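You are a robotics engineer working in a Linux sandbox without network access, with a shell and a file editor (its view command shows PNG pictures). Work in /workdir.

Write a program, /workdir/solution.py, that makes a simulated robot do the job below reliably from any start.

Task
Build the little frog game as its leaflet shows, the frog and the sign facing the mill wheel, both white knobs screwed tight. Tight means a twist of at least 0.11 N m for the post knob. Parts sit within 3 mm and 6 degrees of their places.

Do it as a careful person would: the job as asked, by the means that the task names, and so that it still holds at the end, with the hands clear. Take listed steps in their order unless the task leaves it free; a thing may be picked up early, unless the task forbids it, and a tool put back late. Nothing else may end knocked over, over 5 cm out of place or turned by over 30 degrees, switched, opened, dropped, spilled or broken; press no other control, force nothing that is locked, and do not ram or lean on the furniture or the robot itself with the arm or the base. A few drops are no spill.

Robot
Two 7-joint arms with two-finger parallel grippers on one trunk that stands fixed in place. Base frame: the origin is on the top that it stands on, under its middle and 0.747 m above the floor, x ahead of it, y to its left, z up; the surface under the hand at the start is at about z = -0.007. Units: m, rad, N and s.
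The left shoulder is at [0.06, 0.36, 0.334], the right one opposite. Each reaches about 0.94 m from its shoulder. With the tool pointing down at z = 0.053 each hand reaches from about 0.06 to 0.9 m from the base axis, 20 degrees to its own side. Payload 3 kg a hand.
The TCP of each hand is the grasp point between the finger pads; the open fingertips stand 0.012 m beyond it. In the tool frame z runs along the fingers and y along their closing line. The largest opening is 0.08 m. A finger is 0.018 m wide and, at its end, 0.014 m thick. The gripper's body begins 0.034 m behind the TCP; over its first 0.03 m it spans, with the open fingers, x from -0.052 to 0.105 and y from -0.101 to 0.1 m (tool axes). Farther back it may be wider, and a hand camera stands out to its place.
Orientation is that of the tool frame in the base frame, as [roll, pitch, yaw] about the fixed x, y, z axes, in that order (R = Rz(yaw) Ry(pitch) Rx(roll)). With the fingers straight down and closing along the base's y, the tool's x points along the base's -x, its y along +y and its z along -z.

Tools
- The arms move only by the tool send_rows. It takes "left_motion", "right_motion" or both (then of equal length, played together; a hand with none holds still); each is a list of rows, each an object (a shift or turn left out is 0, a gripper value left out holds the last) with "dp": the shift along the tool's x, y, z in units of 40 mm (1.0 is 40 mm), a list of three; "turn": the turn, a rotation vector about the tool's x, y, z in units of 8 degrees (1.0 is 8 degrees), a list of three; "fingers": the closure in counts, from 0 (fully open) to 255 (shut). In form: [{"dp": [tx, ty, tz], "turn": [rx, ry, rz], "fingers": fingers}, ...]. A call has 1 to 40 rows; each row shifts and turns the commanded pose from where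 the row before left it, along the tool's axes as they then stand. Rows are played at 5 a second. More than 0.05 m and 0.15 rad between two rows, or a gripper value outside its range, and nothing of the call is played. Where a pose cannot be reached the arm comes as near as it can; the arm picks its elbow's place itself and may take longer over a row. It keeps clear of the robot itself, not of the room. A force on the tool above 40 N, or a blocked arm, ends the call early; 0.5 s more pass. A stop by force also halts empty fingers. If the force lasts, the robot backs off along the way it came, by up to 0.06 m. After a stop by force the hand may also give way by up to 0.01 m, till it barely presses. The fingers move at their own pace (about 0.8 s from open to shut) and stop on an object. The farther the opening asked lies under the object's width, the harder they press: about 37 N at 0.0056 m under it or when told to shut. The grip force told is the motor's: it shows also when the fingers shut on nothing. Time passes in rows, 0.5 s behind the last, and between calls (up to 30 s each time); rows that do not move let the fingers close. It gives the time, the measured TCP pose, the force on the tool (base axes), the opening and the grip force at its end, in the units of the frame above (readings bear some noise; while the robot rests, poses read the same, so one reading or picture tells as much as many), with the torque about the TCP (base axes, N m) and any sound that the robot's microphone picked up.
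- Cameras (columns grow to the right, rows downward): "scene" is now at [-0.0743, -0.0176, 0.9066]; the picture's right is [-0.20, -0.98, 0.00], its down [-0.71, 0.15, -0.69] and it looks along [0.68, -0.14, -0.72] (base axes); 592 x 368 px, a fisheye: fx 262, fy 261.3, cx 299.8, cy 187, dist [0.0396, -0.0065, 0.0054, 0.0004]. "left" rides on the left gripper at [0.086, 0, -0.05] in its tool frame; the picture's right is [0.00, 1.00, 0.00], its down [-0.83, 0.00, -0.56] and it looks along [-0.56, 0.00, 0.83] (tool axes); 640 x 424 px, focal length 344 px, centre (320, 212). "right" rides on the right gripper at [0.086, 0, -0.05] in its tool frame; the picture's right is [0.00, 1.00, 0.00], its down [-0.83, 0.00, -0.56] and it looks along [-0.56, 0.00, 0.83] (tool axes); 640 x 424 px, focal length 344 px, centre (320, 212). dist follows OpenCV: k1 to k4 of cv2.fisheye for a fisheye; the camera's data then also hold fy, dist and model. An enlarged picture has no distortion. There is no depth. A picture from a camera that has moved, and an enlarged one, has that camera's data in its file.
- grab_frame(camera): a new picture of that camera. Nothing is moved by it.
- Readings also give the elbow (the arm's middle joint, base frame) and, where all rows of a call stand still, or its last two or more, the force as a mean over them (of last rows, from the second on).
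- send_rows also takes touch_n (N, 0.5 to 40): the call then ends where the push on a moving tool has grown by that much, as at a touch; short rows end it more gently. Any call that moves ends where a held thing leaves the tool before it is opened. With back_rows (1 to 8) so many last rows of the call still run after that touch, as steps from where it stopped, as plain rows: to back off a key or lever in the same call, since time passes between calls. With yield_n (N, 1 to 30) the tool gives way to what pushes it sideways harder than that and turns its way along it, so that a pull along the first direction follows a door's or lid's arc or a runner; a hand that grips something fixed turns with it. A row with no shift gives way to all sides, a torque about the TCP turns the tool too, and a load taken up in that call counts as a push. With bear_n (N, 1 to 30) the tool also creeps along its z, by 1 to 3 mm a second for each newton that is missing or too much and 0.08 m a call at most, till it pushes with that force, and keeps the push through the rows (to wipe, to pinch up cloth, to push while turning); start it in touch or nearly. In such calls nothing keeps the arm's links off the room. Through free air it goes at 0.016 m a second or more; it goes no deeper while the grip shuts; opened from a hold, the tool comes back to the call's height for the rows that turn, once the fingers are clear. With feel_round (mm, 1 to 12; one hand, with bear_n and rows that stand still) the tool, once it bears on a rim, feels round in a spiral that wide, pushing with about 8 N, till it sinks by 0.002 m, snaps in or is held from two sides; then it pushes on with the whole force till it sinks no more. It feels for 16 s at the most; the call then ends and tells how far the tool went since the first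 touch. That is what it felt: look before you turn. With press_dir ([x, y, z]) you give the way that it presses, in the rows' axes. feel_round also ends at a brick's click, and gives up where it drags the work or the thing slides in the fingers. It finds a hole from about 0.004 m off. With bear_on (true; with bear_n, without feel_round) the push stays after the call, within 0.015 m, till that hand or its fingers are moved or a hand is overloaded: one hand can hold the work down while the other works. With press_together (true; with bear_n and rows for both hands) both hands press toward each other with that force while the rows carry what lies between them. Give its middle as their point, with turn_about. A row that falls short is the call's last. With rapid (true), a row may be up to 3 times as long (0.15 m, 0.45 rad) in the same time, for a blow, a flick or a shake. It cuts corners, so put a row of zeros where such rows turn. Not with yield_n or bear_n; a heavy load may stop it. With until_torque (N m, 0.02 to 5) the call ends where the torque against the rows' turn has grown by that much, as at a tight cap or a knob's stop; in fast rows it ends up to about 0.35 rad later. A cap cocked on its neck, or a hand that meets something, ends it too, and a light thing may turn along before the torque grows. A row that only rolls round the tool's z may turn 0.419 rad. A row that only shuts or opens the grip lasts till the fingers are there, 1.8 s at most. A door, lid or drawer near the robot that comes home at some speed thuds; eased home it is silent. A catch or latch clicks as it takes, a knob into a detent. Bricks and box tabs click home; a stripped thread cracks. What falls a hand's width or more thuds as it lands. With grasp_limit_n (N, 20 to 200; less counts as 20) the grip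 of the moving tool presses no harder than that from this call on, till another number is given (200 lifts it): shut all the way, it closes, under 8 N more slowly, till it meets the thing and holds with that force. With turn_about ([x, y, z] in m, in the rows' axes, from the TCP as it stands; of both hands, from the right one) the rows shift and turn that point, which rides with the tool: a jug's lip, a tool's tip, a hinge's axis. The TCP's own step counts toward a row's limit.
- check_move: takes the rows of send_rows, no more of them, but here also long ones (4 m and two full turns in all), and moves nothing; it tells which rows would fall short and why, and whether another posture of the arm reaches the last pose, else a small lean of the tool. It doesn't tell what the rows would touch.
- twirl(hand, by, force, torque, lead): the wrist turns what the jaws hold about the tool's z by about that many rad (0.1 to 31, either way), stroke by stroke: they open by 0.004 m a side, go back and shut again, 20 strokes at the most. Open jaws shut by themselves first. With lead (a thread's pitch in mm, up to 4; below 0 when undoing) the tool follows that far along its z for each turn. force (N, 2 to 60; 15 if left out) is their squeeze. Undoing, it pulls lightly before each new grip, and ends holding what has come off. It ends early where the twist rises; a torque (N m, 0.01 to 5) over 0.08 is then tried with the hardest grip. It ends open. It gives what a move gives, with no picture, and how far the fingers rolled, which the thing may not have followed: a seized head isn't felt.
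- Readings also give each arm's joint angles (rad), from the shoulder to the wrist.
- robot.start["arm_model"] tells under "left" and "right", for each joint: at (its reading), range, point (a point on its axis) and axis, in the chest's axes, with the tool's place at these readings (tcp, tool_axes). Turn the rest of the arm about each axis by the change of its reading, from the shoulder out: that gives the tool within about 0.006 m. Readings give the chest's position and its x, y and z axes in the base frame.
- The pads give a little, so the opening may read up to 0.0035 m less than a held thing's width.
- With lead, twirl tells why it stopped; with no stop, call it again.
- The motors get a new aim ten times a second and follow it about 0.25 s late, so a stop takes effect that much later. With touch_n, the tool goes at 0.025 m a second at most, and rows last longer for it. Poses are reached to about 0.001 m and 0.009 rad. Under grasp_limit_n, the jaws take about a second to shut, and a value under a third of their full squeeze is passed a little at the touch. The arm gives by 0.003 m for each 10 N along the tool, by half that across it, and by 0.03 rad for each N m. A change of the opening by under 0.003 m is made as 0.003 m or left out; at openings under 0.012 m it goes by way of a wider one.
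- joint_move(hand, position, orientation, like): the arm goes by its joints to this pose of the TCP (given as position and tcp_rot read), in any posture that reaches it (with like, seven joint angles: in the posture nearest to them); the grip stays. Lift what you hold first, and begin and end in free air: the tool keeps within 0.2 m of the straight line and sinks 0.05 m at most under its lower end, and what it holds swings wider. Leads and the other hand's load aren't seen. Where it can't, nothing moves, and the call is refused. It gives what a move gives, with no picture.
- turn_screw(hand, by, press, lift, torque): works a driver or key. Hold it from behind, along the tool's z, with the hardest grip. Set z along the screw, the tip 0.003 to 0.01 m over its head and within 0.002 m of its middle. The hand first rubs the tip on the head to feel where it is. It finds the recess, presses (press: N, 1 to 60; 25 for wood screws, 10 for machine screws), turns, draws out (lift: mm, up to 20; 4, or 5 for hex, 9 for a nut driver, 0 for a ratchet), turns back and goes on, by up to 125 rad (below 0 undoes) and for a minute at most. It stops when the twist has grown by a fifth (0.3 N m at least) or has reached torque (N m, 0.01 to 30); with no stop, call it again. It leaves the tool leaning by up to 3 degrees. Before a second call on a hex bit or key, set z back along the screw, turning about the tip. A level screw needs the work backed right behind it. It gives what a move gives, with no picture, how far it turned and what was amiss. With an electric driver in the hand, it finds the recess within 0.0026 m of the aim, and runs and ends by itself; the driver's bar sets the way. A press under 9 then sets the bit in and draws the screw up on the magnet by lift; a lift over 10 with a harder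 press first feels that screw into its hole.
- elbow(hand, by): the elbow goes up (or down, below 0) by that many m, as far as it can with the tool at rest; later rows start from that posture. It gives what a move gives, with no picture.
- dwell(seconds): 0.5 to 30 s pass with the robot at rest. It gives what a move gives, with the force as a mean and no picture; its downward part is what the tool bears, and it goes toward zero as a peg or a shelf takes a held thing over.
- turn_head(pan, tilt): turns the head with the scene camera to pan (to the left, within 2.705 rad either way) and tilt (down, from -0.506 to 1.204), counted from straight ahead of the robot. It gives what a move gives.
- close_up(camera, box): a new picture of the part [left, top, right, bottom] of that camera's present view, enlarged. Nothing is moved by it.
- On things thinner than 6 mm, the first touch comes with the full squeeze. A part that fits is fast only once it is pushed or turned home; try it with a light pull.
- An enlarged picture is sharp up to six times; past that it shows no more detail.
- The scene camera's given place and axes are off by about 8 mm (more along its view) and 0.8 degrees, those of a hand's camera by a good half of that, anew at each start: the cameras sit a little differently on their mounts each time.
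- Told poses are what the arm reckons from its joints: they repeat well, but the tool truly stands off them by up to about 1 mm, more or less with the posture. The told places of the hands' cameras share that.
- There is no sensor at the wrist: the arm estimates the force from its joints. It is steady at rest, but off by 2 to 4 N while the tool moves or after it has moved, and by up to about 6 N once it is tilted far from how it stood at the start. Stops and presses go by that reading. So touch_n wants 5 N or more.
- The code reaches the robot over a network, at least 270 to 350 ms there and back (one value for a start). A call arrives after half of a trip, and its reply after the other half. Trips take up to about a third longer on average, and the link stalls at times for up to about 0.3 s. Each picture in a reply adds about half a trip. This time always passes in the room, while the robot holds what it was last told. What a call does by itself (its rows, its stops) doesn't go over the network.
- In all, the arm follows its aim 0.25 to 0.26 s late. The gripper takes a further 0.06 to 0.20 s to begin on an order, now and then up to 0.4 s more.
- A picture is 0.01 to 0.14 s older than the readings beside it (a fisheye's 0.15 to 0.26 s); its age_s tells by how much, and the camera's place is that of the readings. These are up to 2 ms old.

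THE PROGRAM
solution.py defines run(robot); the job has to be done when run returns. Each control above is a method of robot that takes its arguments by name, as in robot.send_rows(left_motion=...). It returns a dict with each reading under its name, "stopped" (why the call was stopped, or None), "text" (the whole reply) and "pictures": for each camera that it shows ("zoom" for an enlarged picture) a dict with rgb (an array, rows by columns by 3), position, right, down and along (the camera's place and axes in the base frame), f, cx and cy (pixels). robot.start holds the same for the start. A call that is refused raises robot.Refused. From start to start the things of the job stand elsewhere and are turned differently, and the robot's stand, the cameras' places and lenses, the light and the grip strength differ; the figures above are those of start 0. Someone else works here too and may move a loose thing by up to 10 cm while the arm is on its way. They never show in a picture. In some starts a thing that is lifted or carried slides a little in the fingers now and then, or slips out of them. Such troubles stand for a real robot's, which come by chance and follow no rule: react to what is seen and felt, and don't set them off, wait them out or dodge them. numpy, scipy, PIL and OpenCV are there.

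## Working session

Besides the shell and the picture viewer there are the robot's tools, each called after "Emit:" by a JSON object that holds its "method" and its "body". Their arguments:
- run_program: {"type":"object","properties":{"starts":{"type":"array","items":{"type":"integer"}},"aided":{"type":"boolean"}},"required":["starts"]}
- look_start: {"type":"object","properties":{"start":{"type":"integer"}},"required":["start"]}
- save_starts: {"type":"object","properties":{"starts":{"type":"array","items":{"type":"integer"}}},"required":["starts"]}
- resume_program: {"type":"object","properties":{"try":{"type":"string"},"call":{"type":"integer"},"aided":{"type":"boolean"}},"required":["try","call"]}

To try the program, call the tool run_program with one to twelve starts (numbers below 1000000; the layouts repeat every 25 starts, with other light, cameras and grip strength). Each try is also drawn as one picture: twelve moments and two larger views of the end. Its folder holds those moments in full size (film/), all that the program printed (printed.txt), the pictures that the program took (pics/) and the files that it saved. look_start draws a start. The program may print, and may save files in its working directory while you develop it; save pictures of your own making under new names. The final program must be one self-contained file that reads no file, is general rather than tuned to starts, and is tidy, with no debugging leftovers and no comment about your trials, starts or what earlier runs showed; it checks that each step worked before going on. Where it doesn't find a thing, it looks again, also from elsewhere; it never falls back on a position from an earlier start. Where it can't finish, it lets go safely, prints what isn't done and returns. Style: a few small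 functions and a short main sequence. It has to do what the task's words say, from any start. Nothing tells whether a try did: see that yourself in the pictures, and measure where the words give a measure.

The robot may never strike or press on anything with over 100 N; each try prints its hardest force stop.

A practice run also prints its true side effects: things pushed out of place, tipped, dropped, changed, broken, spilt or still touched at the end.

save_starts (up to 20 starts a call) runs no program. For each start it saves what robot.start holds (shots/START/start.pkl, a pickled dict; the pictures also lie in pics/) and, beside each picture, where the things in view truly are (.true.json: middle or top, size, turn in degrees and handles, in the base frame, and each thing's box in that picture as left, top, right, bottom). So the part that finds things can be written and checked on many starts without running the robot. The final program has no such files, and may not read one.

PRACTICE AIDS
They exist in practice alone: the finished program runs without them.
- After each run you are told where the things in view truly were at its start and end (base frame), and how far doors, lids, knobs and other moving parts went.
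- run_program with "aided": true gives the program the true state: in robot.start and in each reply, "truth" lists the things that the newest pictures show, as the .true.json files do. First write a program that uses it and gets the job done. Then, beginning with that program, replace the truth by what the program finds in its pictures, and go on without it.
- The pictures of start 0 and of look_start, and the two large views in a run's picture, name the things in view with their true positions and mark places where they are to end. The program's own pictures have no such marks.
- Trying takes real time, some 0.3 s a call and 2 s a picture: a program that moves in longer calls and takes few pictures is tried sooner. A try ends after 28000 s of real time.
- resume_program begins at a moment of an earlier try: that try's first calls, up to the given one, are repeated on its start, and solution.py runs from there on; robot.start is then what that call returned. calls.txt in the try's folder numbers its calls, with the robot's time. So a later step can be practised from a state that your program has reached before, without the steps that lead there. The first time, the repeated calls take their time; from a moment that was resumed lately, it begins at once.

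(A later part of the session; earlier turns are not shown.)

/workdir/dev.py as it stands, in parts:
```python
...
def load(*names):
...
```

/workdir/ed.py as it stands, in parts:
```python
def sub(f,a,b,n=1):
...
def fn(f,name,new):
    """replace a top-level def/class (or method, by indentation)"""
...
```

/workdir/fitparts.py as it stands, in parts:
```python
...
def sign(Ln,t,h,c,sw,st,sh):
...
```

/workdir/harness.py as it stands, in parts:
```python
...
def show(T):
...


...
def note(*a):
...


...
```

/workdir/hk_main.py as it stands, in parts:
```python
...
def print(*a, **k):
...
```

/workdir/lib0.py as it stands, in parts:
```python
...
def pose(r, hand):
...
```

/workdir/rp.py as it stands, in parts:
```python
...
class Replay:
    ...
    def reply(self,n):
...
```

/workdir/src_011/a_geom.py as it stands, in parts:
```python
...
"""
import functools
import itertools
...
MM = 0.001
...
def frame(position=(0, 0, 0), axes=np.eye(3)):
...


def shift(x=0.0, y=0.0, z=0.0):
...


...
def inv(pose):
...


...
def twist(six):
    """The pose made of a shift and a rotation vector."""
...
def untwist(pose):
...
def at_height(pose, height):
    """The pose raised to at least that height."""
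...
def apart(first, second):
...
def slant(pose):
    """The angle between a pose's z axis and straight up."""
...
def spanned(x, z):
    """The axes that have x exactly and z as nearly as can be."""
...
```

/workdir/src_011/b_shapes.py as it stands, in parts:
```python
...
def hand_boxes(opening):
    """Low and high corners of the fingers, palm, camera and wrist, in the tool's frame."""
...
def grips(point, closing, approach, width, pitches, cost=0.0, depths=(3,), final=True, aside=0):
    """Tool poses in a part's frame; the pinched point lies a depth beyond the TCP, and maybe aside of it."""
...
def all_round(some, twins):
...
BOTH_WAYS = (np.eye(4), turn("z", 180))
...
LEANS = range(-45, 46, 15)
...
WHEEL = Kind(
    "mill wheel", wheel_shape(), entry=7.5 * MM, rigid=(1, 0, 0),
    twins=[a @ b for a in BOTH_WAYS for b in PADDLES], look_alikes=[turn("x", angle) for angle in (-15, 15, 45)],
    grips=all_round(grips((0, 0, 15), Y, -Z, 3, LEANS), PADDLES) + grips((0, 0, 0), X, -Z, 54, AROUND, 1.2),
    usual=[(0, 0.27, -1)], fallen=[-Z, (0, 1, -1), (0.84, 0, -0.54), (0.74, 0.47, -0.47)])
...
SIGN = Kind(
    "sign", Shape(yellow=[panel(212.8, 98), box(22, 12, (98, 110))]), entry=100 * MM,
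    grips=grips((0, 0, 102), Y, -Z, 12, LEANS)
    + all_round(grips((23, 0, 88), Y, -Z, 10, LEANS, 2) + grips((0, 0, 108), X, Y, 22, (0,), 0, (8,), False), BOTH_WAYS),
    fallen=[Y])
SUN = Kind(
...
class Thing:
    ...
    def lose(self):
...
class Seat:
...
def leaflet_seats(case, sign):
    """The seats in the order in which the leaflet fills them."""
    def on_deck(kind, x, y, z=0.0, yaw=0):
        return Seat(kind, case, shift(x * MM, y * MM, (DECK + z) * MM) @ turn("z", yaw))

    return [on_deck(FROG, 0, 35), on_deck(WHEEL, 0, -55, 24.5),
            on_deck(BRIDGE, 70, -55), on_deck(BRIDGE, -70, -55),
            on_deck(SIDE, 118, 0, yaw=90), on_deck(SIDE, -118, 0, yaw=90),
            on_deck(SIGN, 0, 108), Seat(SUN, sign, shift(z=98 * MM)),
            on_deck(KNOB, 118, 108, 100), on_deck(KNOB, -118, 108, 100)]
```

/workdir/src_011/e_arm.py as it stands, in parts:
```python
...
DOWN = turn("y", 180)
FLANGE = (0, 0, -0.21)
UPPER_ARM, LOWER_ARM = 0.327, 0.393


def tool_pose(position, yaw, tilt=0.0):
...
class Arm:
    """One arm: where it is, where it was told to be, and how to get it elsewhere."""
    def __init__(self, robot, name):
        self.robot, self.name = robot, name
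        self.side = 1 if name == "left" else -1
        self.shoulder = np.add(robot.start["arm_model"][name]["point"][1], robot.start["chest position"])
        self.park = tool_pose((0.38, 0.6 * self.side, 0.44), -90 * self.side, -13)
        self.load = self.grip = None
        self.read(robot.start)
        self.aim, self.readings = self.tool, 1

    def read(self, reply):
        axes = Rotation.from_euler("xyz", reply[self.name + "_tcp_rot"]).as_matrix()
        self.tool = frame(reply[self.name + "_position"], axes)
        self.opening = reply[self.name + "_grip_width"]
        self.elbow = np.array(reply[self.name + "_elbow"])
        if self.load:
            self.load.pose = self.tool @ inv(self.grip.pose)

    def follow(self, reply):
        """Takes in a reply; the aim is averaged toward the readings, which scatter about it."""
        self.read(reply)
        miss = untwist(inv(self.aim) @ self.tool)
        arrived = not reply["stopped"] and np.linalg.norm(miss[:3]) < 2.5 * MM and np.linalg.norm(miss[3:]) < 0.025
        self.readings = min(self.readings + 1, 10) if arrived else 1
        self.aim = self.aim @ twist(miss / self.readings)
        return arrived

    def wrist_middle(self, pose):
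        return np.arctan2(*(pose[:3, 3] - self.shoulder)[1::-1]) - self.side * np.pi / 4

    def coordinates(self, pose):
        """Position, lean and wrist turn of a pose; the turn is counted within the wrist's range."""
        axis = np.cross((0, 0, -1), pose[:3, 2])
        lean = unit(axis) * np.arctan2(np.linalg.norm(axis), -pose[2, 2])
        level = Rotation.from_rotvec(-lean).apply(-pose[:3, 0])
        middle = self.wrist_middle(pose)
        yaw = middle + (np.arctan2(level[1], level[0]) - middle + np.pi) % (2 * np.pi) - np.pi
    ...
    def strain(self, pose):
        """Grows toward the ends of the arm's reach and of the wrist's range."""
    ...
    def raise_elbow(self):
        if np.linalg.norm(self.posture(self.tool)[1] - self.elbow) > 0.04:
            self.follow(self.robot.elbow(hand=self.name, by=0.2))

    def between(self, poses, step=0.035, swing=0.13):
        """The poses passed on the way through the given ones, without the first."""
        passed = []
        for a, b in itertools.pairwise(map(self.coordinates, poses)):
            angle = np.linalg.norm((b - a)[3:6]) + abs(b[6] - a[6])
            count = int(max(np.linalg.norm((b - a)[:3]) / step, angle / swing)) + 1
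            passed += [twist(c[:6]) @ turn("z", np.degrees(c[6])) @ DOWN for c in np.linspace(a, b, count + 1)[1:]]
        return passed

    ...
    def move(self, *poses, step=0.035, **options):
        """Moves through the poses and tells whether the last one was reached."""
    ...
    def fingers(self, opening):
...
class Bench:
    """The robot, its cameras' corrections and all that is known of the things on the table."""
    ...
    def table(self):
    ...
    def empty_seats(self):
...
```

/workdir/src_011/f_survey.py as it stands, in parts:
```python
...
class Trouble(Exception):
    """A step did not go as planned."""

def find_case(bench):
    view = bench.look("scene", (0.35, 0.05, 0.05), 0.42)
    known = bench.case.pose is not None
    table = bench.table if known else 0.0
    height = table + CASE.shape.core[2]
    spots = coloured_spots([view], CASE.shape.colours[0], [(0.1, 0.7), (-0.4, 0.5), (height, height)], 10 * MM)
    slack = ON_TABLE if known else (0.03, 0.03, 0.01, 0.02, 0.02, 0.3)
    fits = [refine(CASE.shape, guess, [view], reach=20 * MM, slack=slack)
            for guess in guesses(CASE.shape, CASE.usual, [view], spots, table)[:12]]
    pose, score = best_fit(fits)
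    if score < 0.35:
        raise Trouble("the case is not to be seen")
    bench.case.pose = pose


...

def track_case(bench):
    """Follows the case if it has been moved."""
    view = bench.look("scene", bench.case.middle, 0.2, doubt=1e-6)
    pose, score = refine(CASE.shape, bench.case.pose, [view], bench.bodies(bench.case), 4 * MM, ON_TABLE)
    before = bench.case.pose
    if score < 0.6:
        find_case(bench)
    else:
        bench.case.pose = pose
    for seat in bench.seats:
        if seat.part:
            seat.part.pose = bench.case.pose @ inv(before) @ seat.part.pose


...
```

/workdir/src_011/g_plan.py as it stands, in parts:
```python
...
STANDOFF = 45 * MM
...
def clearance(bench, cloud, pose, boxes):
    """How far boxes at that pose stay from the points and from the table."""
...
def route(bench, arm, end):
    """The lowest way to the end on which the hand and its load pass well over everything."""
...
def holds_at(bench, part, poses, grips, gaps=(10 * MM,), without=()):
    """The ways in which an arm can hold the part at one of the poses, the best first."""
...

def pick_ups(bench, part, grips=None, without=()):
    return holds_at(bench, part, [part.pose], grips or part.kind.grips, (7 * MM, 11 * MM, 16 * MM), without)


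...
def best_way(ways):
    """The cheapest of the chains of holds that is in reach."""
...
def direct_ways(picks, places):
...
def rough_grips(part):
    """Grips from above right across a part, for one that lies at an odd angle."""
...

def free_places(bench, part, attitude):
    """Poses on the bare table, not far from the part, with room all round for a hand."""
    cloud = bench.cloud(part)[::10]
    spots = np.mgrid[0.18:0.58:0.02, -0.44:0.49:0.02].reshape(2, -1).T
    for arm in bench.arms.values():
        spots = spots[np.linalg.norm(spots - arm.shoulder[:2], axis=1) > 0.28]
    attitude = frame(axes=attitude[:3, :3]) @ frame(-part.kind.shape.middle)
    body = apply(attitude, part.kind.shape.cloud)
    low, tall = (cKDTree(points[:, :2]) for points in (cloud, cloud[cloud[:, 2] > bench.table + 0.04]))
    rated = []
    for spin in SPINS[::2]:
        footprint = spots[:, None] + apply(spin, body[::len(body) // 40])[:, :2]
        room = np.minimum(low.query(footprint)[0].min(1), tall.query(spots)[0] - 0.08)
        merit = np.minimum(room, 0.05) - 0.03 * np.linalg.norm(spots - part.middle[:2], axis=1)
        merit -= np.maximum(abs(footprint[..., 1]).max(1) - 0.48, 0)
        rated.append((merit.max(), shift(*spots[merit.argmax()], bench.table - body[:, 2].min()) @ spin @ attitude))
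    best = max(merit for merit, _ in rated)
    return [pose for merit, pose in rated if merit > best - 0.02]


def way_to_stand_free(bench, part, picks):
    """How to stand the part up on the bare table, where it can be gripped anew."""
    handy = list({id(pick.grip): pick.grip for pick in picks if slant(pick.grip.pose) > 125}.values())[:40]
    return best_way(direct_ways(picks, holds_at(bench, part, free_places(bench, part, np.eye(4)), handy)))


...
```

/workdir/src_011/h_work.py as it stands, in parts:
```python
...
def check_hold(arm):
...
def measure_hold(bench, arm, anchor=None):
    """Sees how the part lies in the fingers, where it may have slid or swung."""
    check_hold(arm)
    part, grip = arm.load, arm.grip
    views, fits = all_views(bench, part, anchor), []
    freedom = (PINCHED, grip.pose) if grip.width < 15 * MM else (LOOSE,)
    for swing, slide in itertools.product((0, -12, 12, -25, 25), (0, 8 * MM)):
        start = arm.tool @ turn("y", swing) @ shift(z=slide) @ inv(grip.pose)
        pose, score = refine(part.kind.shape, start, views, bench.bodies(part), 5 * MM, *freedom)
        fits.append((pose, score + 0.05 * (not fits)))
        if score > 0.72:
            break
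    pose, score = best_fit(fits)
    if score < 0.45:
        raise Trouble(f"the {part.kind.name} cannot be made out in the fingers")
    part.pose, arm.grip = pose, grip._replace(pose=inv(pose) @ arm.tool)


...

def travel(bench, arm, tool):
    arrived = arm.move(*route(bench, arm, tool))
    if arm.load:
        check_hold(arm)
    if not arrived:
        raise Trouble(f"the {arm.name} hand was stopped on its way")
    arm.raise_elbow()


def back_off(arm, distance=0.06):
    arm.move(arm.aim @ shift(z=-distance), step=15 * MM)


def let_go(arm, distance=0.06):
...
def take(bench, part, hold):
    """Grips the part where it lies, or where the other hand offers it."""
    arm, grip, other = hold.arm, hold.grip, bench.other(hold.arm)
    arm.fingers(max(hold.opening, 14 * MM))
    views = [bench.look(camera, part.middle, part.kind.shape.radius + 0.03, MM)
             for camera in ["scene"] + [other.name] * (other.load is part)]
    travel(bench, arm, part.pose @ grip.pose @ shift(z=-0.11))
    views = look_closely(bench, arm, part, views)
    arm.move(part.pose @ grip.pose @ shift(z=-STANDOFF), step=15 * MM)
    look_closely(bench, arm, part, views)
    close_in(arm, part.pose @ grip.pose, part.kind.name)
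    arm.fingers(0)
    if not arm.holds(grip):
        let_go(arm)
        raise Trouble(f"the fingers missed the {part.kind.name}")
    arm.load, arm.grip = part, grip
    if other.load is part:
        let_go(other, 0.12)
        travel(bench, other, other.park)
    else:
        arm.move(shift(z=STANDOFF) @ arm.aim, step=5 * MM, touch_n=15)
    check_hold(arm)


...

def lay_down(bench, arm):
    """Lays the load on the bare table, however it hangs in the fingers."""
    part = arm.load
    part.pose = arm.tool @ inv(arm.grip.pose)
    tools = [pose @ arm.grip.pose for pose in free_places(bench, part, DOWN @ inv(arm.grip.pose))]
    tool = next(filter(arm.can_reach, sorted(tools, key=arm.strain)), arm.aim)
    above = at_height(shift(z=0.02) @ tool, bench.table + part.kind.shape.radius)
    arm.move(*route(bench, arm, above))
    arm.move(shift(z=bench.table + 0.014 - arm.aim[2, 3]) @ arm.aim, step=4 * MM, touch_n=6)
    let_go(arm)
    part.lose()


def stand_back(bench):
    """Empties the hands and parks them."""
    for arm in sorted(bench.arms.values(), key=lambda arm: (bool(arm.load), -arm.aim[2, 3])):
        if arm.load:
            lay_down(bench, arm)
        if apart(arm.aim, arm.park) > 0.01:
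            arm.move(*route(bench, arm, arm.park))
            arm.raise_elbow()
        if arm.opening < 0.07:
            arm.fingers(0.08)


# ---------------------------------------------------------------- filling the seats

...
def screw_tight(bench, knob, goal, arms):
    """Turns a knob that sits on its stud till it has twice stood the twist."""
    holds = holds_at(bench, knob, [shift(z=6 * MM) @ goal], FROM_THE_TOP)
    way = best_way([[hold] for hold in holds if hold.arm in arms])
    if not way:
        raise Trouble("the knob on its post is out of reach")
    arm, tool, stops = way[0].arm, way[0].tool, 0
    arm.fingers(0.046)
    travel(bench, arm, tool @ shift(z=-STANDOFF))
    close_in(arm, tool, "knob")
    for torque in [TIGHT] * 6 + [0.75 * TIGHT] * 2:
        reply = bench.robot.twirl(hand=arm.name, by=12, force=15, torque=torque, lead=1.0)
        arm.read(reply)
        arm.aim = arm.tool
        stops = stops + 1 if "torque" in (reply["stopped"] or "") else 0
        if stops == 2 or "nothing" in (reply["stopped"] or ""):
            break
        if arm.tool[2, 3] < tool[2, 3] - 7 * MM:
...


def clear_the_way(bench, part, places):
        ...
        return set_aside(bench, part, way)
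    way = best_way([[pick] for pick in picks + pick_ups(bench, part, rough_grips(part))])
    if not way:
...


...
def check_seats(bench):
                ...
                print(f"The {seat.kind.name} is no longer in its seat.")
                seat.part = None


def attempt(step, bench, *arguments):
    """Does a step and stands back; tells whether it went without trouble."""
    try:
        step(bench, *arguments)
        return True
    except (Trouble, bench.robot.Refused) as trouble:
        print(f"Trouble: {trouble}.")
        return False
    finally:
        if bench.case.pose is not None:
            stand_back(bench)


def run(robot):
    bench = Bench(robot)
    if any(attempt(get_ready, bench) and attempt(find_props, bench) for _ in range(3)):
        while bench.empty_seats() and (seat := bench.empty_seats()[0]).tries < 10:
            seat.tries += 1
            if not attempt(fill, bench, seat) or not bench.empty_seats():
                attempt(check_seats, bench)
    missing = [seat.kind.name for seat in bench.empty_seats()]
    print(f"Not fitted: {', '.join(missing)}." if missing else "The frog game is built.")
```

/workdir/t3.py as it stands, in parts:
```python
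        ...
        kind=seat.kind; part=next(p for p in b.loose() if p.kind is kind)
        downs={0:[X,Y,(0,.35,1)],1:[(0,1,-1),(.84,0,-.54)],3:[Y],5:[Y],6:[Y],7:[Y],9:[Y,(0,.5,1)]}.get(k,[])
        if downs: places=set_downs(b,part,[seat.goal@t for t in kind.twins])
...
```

View /workdir/v/a.png

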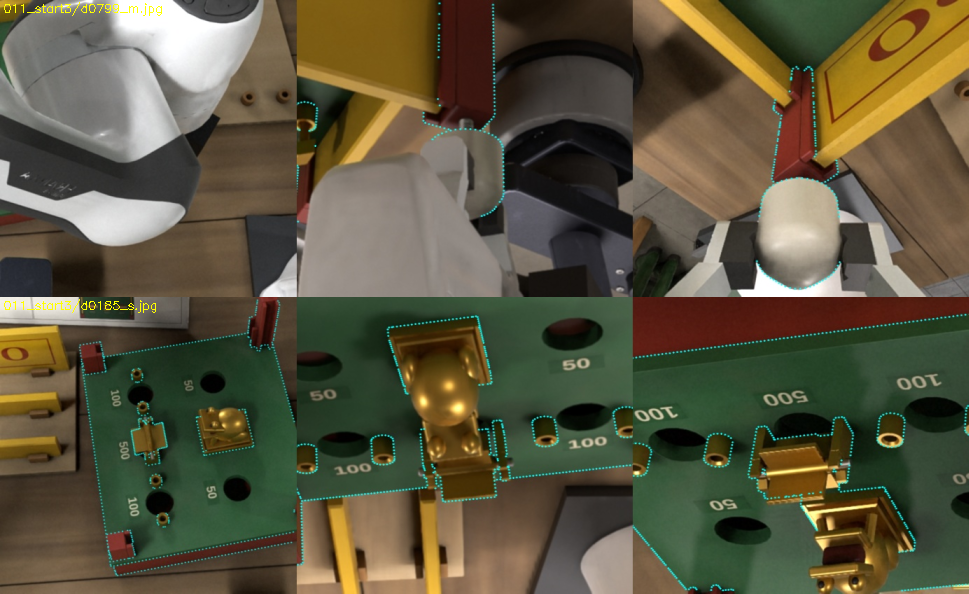

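```bash
cd /workdir && cat > e1.py <<'E'
from ed import *
sub('src/b_shapes.py','on_deck(WHEEL, 0, -55, 24.5)','on_deck(WHEEL, 0, -55, 22.4)')
sub('src/b_shapes.py','entry=7.5 * MM','entry=9.5 * MM')
fn('src/e_arm.py','follow','''
    def follow(self, reply):
        """Takes in a reply and tells whether the aim was reached; the readings scatter about the aim."""
        before = self.tool
        self.read(reply)
        miss = untwist(inv(self.aim) @ self.tool)
        if reply["stopped"] or np.linalg.norm(miss[:3]) > 10 * MM or np.linalg.norm(miss[3:]) > 0.03:
            self.aim, self.trust = self.tool, np.ones(2)
            return False
        drift = (apart(before, self.tool) / 0.12) ** 2 + 0.02, 0.01
        self.trust = 1 / (1 / self.trust + drift + ("out of reach" in reply["text"])) + 1
        self.aim = self.aim @ twist(miss / np.repeat(self.trust, 3))
        return True

    def start_afresh(self, reply):
        self.read(reply)
        self.aim, self.trust = self.tool, np.ones(2)
''')
sub('src/e_arm.py','''            self.aim, self.trust = self.tool, np.ones(2)
            return False''','''            self.start_afresh(reply)
            return False''')
sub('src/e_arm.py','''        self.read(robot.start)
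        self.aim, self.readings = self.tool, 1
''','''        self.start_afresh(robot.start)
''')
sub('src/e_arm.py','''        self.elbow = np.array(reply[self.name + "_elbow"])
''','''        self.elbow = np.array(reply[self.name + "_elbow"])
        self.joints = np.array(reply[self.name + "_joint angles"])
''')
sub('src/e_arm.py','''UPPER_ARM, LOWER_ARM = 0.327, 0.393
''','''UPPER_ARM, LOWER_ARM = 0.327, 0.393
PARKED_JOINTS = [-0.75, -0.4, 0.0, 2.2, 0.15, 1.5, -2.35]
''')
sub('src/e_arm.py','''    def between(self''','''    def untangle(self):
        """Brings the joints of the parked arm back from wherever they have wandered."""
        if apart(self.tool, self.park) < 0.02 and abs(self.joints - PARKED_JOINTS).max() > 0.6:
            angles = Rotation.from_matrix(self.park[:3, :3]).as_euler("xyz")
            self.start_afresh(self.robot.joint_move(hand=self.name, position=self.park[:3, 3].tolist(),
                                                    orientation=angles.tolist(), like=PARKED_JOINTS))

    def between(self''')
sub('src/e_arm.py','self.elbow) > 0.04','self.elbow) > 0.05')
sub('src/h_work.py','''        arm.read(reply)
        arm.aim = arm.tool
''','''        arm.start_afresh(reply)
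''')
sub('src/h_work.py','''    if score < 0.45:
        raise Trouble(f"the {part.kind.name} cannot be made''','''    if score < 0.35:
        raise Trouble(f"the {part.kind.name} cannot be made''')
fn('src/h_work.py','travel','''
def travel(bench, arm, tool):
    """Takes the hand over everything to the pose; a low elbow may hold it up."""
    for _ in range(3):
        arrived = arm.move(*route(bench, arm, tool))
        if arm.load:
            check_hold(arm)
        arm.raise_elbow()
        if arrived:
            return
    raise Trouble(f"the {arm.name} hand was stopped on its way")
''')
fn('src/h_work.py','stand_back','''
def stand_back(bench):
    """Empties the hands and parks them."""
    for arm in sorted(bench.arms.values(), key=lambda arm: (bool(arm.load), -arm.aim[2, 3])):
        if arm.load:
            attempt(lay_down, bench, arm)
        if apart(arm.aim, arm.park) > 0.01:
            attempt(travel, bench, arm, arm.park)
        with contextlib.suppress(bench.robot.Refused):
            arm.untangle()
        if arm.opening < 0.07:
            arm.fingers(0.08)
''')
fn('src/h_work.py','lay_down','''
def lay_down(bench, arm):
    """Lays the load on the bare table, however it hangs in the fingers."""
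    part = arm.load
    part.pose = arm.tool @ inv(arm.grip.pose)
    tools = [pose @ arm.grip.pose for pose in free_places(bench, part, DOWN @ inv(arm.grip.pose), [arm])]
    tool = next(filter(arm.can_reach, sorted(tools, key=arm.strain)), arm.aim)
    arm.move(*route(bench, arm, at_height(shift(z=0.02) @ tool, bench.table + part.kind.shape.radius)))
    check_hold(arm)
    arm.move(shift(z=bench.table + 0.014 - arm.aim[2, 3]) @ arm.aim, step=4 * MM, touch_n=6)
    let_go(arm)
    part.lose()
''')
fn('src/h_work.py','attempt','')
sub('src/f_survey.py','''def find_case(bench):''','''def attempt(step, bench, *arguments):
    """Does a step and tells whether it went without trouble."""
    try:
        step(bench, *arguments)
    except (Trouble, bench.robot.Refused) as trouble:
        print(f"Trouble: {trouble}.")
        return False
    return True


def find_case(bench):''')
fn('src/h_work.py','run','''
def run(robot):
    bench = Bench(robot)
    if any(attempt(get_ready, bench) and attempt(find_props, bench) for _ in range(3)):
        while bench.empty_seats() and (seat := bench.empty_seats()[0]).tries < 12:
            seat.tries += 1
            smooth = attempt(fill, bench, seat)
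            stand_back(bench)
            if not smooth or not bench.empty_seats():
                attempt(check_seats, bench)
    missing = [seat.kind.name for seat in bench.empty_seats()]
    print(f"Not fitted: {', '.join(missing)}." if missing else "The frog game is built.")
''')
sub('src/h_work.py','''                seat.part = None
''','''                seat.part = None
            stand_back(bench)
''')
sub('src/h_work.py','''    for seat in bench.seats:
        if seat.part and''','''    track_case(bench)
    for seat in bench.seats:
        if seat.part and''')
sub('src/g_plan.py','def free_places(bench, part, attitude):','def free_places(bench, part, attitude, arms):')
sub('src/g_plan.py','''    attitude = frame(axes=attitude''','''    spots = spots[np.any([np.linalg.norm(spots - arm.shoulder[:2], axis=1) < 0.7 for arm in arms], axis=0)]
    attitude = frame(axes=attitude''')
sub('src/g_plan.py','''    return best_way(direct_ways(picks, holds_at(bench, part, free_places(bench, part, np.eye(4)), handy)))
''','''    places = free_places(bench, part, np.eye(4), bench.arms.values())
    return best_way(direct_ways(picks, holds_at(bench, part, places, handy)))


def way_to_lay_free(bench, part, picks):
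    """How to get hold of the part anyhow, with an arm that also reaches the bare table."""
    place = frame(free_places(bench, part, part.pose, bench.arms.values())[0][:3, 3])
    picks = picks + pick_ups(bench, part, rough_grips(part))
    for pick in picks:
        pick.cost += min(4, pick.arm.strain(place @ DOWN))
    return best_way([[pick] for pick in picks])
''')
sub('src/h_work.py','best_way([[pick] for pick in picks + pick_ups(bench, part, rough_grips(part))])','way_to_lay_free(bench, part, picks)')
# the flat sign
sub('src/b_shapes.py','''    + all_round(grips((23, 0, 88), Y, -Z, 10, LEANS, 2) + grips((0, 0, 108), X, Y, 22, (0,), 0, (8,), False), BOTH_WAYS),''',
'''    + all_round(grips((23, 0, 88), Y, -Z, 10, LEANS, 2)
                + grips((0, 0, 104), X, Y, 22, (-45, -30), 0, (8, 10), aside=6), BOTH_WAYS),''')
fn('src/g_plan.py','pick_ups','''
def stood_up(sign):
    """The poses through which the lying sign is tipped up on its lower edge."""
    tip = untwist(inv(sign.pose) @ frame(sign.pose[:3, 3], spanned(sign.pose[:3, 0], Z)))
    return [shift(z=5 * MM * share) @ sign.pose @ twist(tip * share) for share in np.linspace(0.1, 0.8, 8)]


def pick_ups(bench, part, grips=None, without=()):
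    picks = holds_at(bench, part, [part.pose], grips or part.kind.grips, (7 * MM, 11 * MM, 16 * MM), without)
    if part.kind is SIGN and slant(part.pose) > 30 and not grips:
        cloud = bench.cloud(part)
        picks = [pick for pick in picks if all(
            clearance(bench, cloud, pose @ pick.grip.pose, hand_boxes(pick.grip.width)) > MM for pose in stood_up(part))]
    return picks
''')
sub('src/h_work.py','''    else:
        arm.move(shift(z=STANDOFF) @ arm.aim, step=5 * MM, touch_n=15)
''','''    else:
        if part.kind is SIGN and slant(part.pose) > 30 and grip.final:
            arm.move(*[pose @ grip.pose for pose in stood_up(part)], step=5 * MM, touch_n=15)
        arm.move(shift(z=STANDOFF) @ arm.aim, step=5 * MM, touch_n=15)
''')
sub('src/a_geom.py','import functools','import contextlib\nimport functools')
sub('t3.py','400)));','400)),b.arms.values());')
sub('t3.py',"{0:[X,Y,(0,.35,1)],1:[(0,1,-1),(.84,0,-.54)],3:[Y],5:[Y],6:[Y],7:[Y],9:[Y,(0,.5,1)]}","{0:[Y,-Y],6:[Y]}")
E
python e1.py; export OMP_NUM_THREADS=1; (timeout 560 python t3.py 0 > v/o1.txt 2>&1 &  timeout 560 python t3.py 3 > v/o2.txt 2>&1; wait); cat v/o1.txt v/o2.txt
cat > hk_drop.py <<'E'
RNG = None
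DROPS = {}
_move = Arm.move
def _dropping(self, *poses, step=0.035, **options):
    global RNG
    RNG = RNG or np.random.default_rng(int(self.robot.start['pictures']['scene']['rgb'].sum()) + SEED if self.robot.start.get('pictures') else 1)
    way = self.between([self.aim, *poses], step)
    if self.load and step == 0.035 and len(way) > 8 and not DROPS.get(id(self.load)):
        DROPS[id(self.load)] = 1
        if RNG.random() < PDROP.get(self.load.kind.name, PDROP['']):
            k = RNG.integers(2, min(len(way), 39))
            rows = self.rows(way[:k + 1]); rows[self.name + '_motion'][k - 1]['fingers'] = int(max(0, 255 * (1 - (self.opening + 0.012) / 0.08)))
            note('DROP', self.load.kind.name, show(way[k] @ inv(self.grip.pose)))
            self.robot.send_rows(**rows)
            self.start_afresh(self.robot.send_rows(**{self.name + '_motion': [{'fingers': 255}]}))
            return False
    return _move(self, *poses, step=step, **options)
Arm.move = _dropping
PDROP, SEED = {'': 0.5}, 0
E
python build.py hk_main.py
```

```text
0 frog [0. 1. 0.] 12 [ 0.44 -0.38] 13.0rl 60/75/75/15 | 11.2l 60/30 | NO 7
0 frog [-0. -1. -0.] 12 [ 0.44 -0.38] NO | 16.6lr 60/73/73/15 | NO 8
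0 sign [0. 1. 0.] 4 [ 0.42 -0.42] 8.0r 30/60 | 9.1r 30/60 | 7.0r 30/60 1
3 frog [0. 1. 0.] 12 [ 0.5  -0.44] 13.3rl 60/75/75/15 | 10.8r 60/30 | NO 7
3 frog [-0. -1. -0.] 12 [ 0.5  -0.44] NO | 15.3rl 60/76/76/0 | NO 7
3 sign [0. 1. 0.] 12 [0.4 0.3] NO | NO | NO 0
1830 lines
```

```bash
cd /workdir && ls && wc -l src/*.py solution.py && cat build.py && cat st.py n.sh
```

```text
build.py
dev.py
e1.py
ed.py
fitcase.py
fitparts.py
hand.py
harness.py
hk_drop.py
hk_exp.py
hk_main.py
hk_survey.py
lib0.py
mont.py
mount0.pkl
n.sh
pics
rp.py
runs
shots
solution.py
src
src_008
src_011
st.py
start0
t.py
t2.py
t3.py
v
why.py
   176 src/a_geom.py
   227 src/b_shapes.py
   260 src/c_vision.py
   204 src/e_arm.py
   211 src/f_survey.py
   247 src/g_plan.py
   339 src/h_work.py
  1830 solution.py
  3494 total
"""build.py final | build.py hooks.py [run snapindex]"""
import sys, glob, pickle, base64
src=''.join(open(f).read() for f in sorted(glob.glob('src/*.py')))
if sys.argv[1]!='final':
    h=open('harness.py').read().replace('#HOOKS#',''.join(open(f).read() for f in sys.argv[1].split(',')))
    if len(sys.argv)>2:
        s=pickle.load(open(f'runs/{sys.argv[2]}/log.pkl','rb'))['snaps'][int(sys.argv[3])]
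        print('resume at call',s['n'])
        h=h.replace('#STATE#',f"STATE = pickle.loads(base64.b64decode({base64.b64encode(pickle.dumps(s))!r}))")
    src+=h
open('solution.py','w').write(src)
compile(src,'solution.py','exec')
print(len(src.splitlines()),'lines')
"""st.py runs...: one line per run"""
import sys,re
for run in sys.argv[1:]:
    o=[];L=open(f'/workdir/runs/{run.split("/")[-1]}/notes.txt').read().splitlines(); chk=[]; prev=''
    for l in L:
        m=re.match(r'\[ *(\d+) +\d+s c *(\d+)\] *(.*)',l)
        if not m: o.append(l[:100]); continue
        n,c,t=m.groups(); w=t.split()
        if w[0]=='SNAP': o.append(f'|{w[1]}@{n} {w[2][:4]}')
        elif w[0]=='TAKE': o.append(('L' if ' left ' in t else 'R')+t.split('lean ')[1].split()[0])
        elif w[0] in('ASIDE','LAY','DROP','NUDGE'): o.append(w[0])
        elif w[0]=='lower' and float(w[1])>0: o[-1]+='+' if w[2]=='True' else 'x'
        elif w[0]=='PRINT': o.append('"'+' '.join(w[2:])[:45]+'"')
        elif w[0]=='sits':
            sc=re.search(r'\] ([-\d.]+) \d+ ?(LOST)?',t)
            if sc.group(2) or float(sc.group(1))<0.55: o.append(f'[{w[1][:4]}@{n} {sc.group(1)}{sc.group(2) or ""}]')
        elif w[0]=='meas':
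            sc=re.search(r'\] ([-\d.]+) \d+ ?(LOST)?',t)
            if float(sc.group(1))<0.55: o.append(f'm{sc.group(1)}')
        elif w[0]=='stop:' and not re.search('as was asked|torque asked|left the tool',t): o.append(f'<{n} {t[6:70]}>')
    print(run.split('/')[-1],f'c{c}',' '.join(o))
#!/bin/bash
# n.sh run from to
awk -v a=$2 -v b=$3 '{s=$0; sub(/^\[ */,"",s); n=s+0; if(n>=a&&n<=b) print}' /workdir/runs/$1/notes.txt | sed -E 's/ +/ /g; s/ c ?[0-9]+\]/]/; s/\[ /[/g; s/ \]/]/g; s/; the commanded pose.*(heard|$)/ \1/; s/the force on the tool changed by as much as was asked/TOUCH/; s/send_rows stopped in //' | cut -c1-170
```

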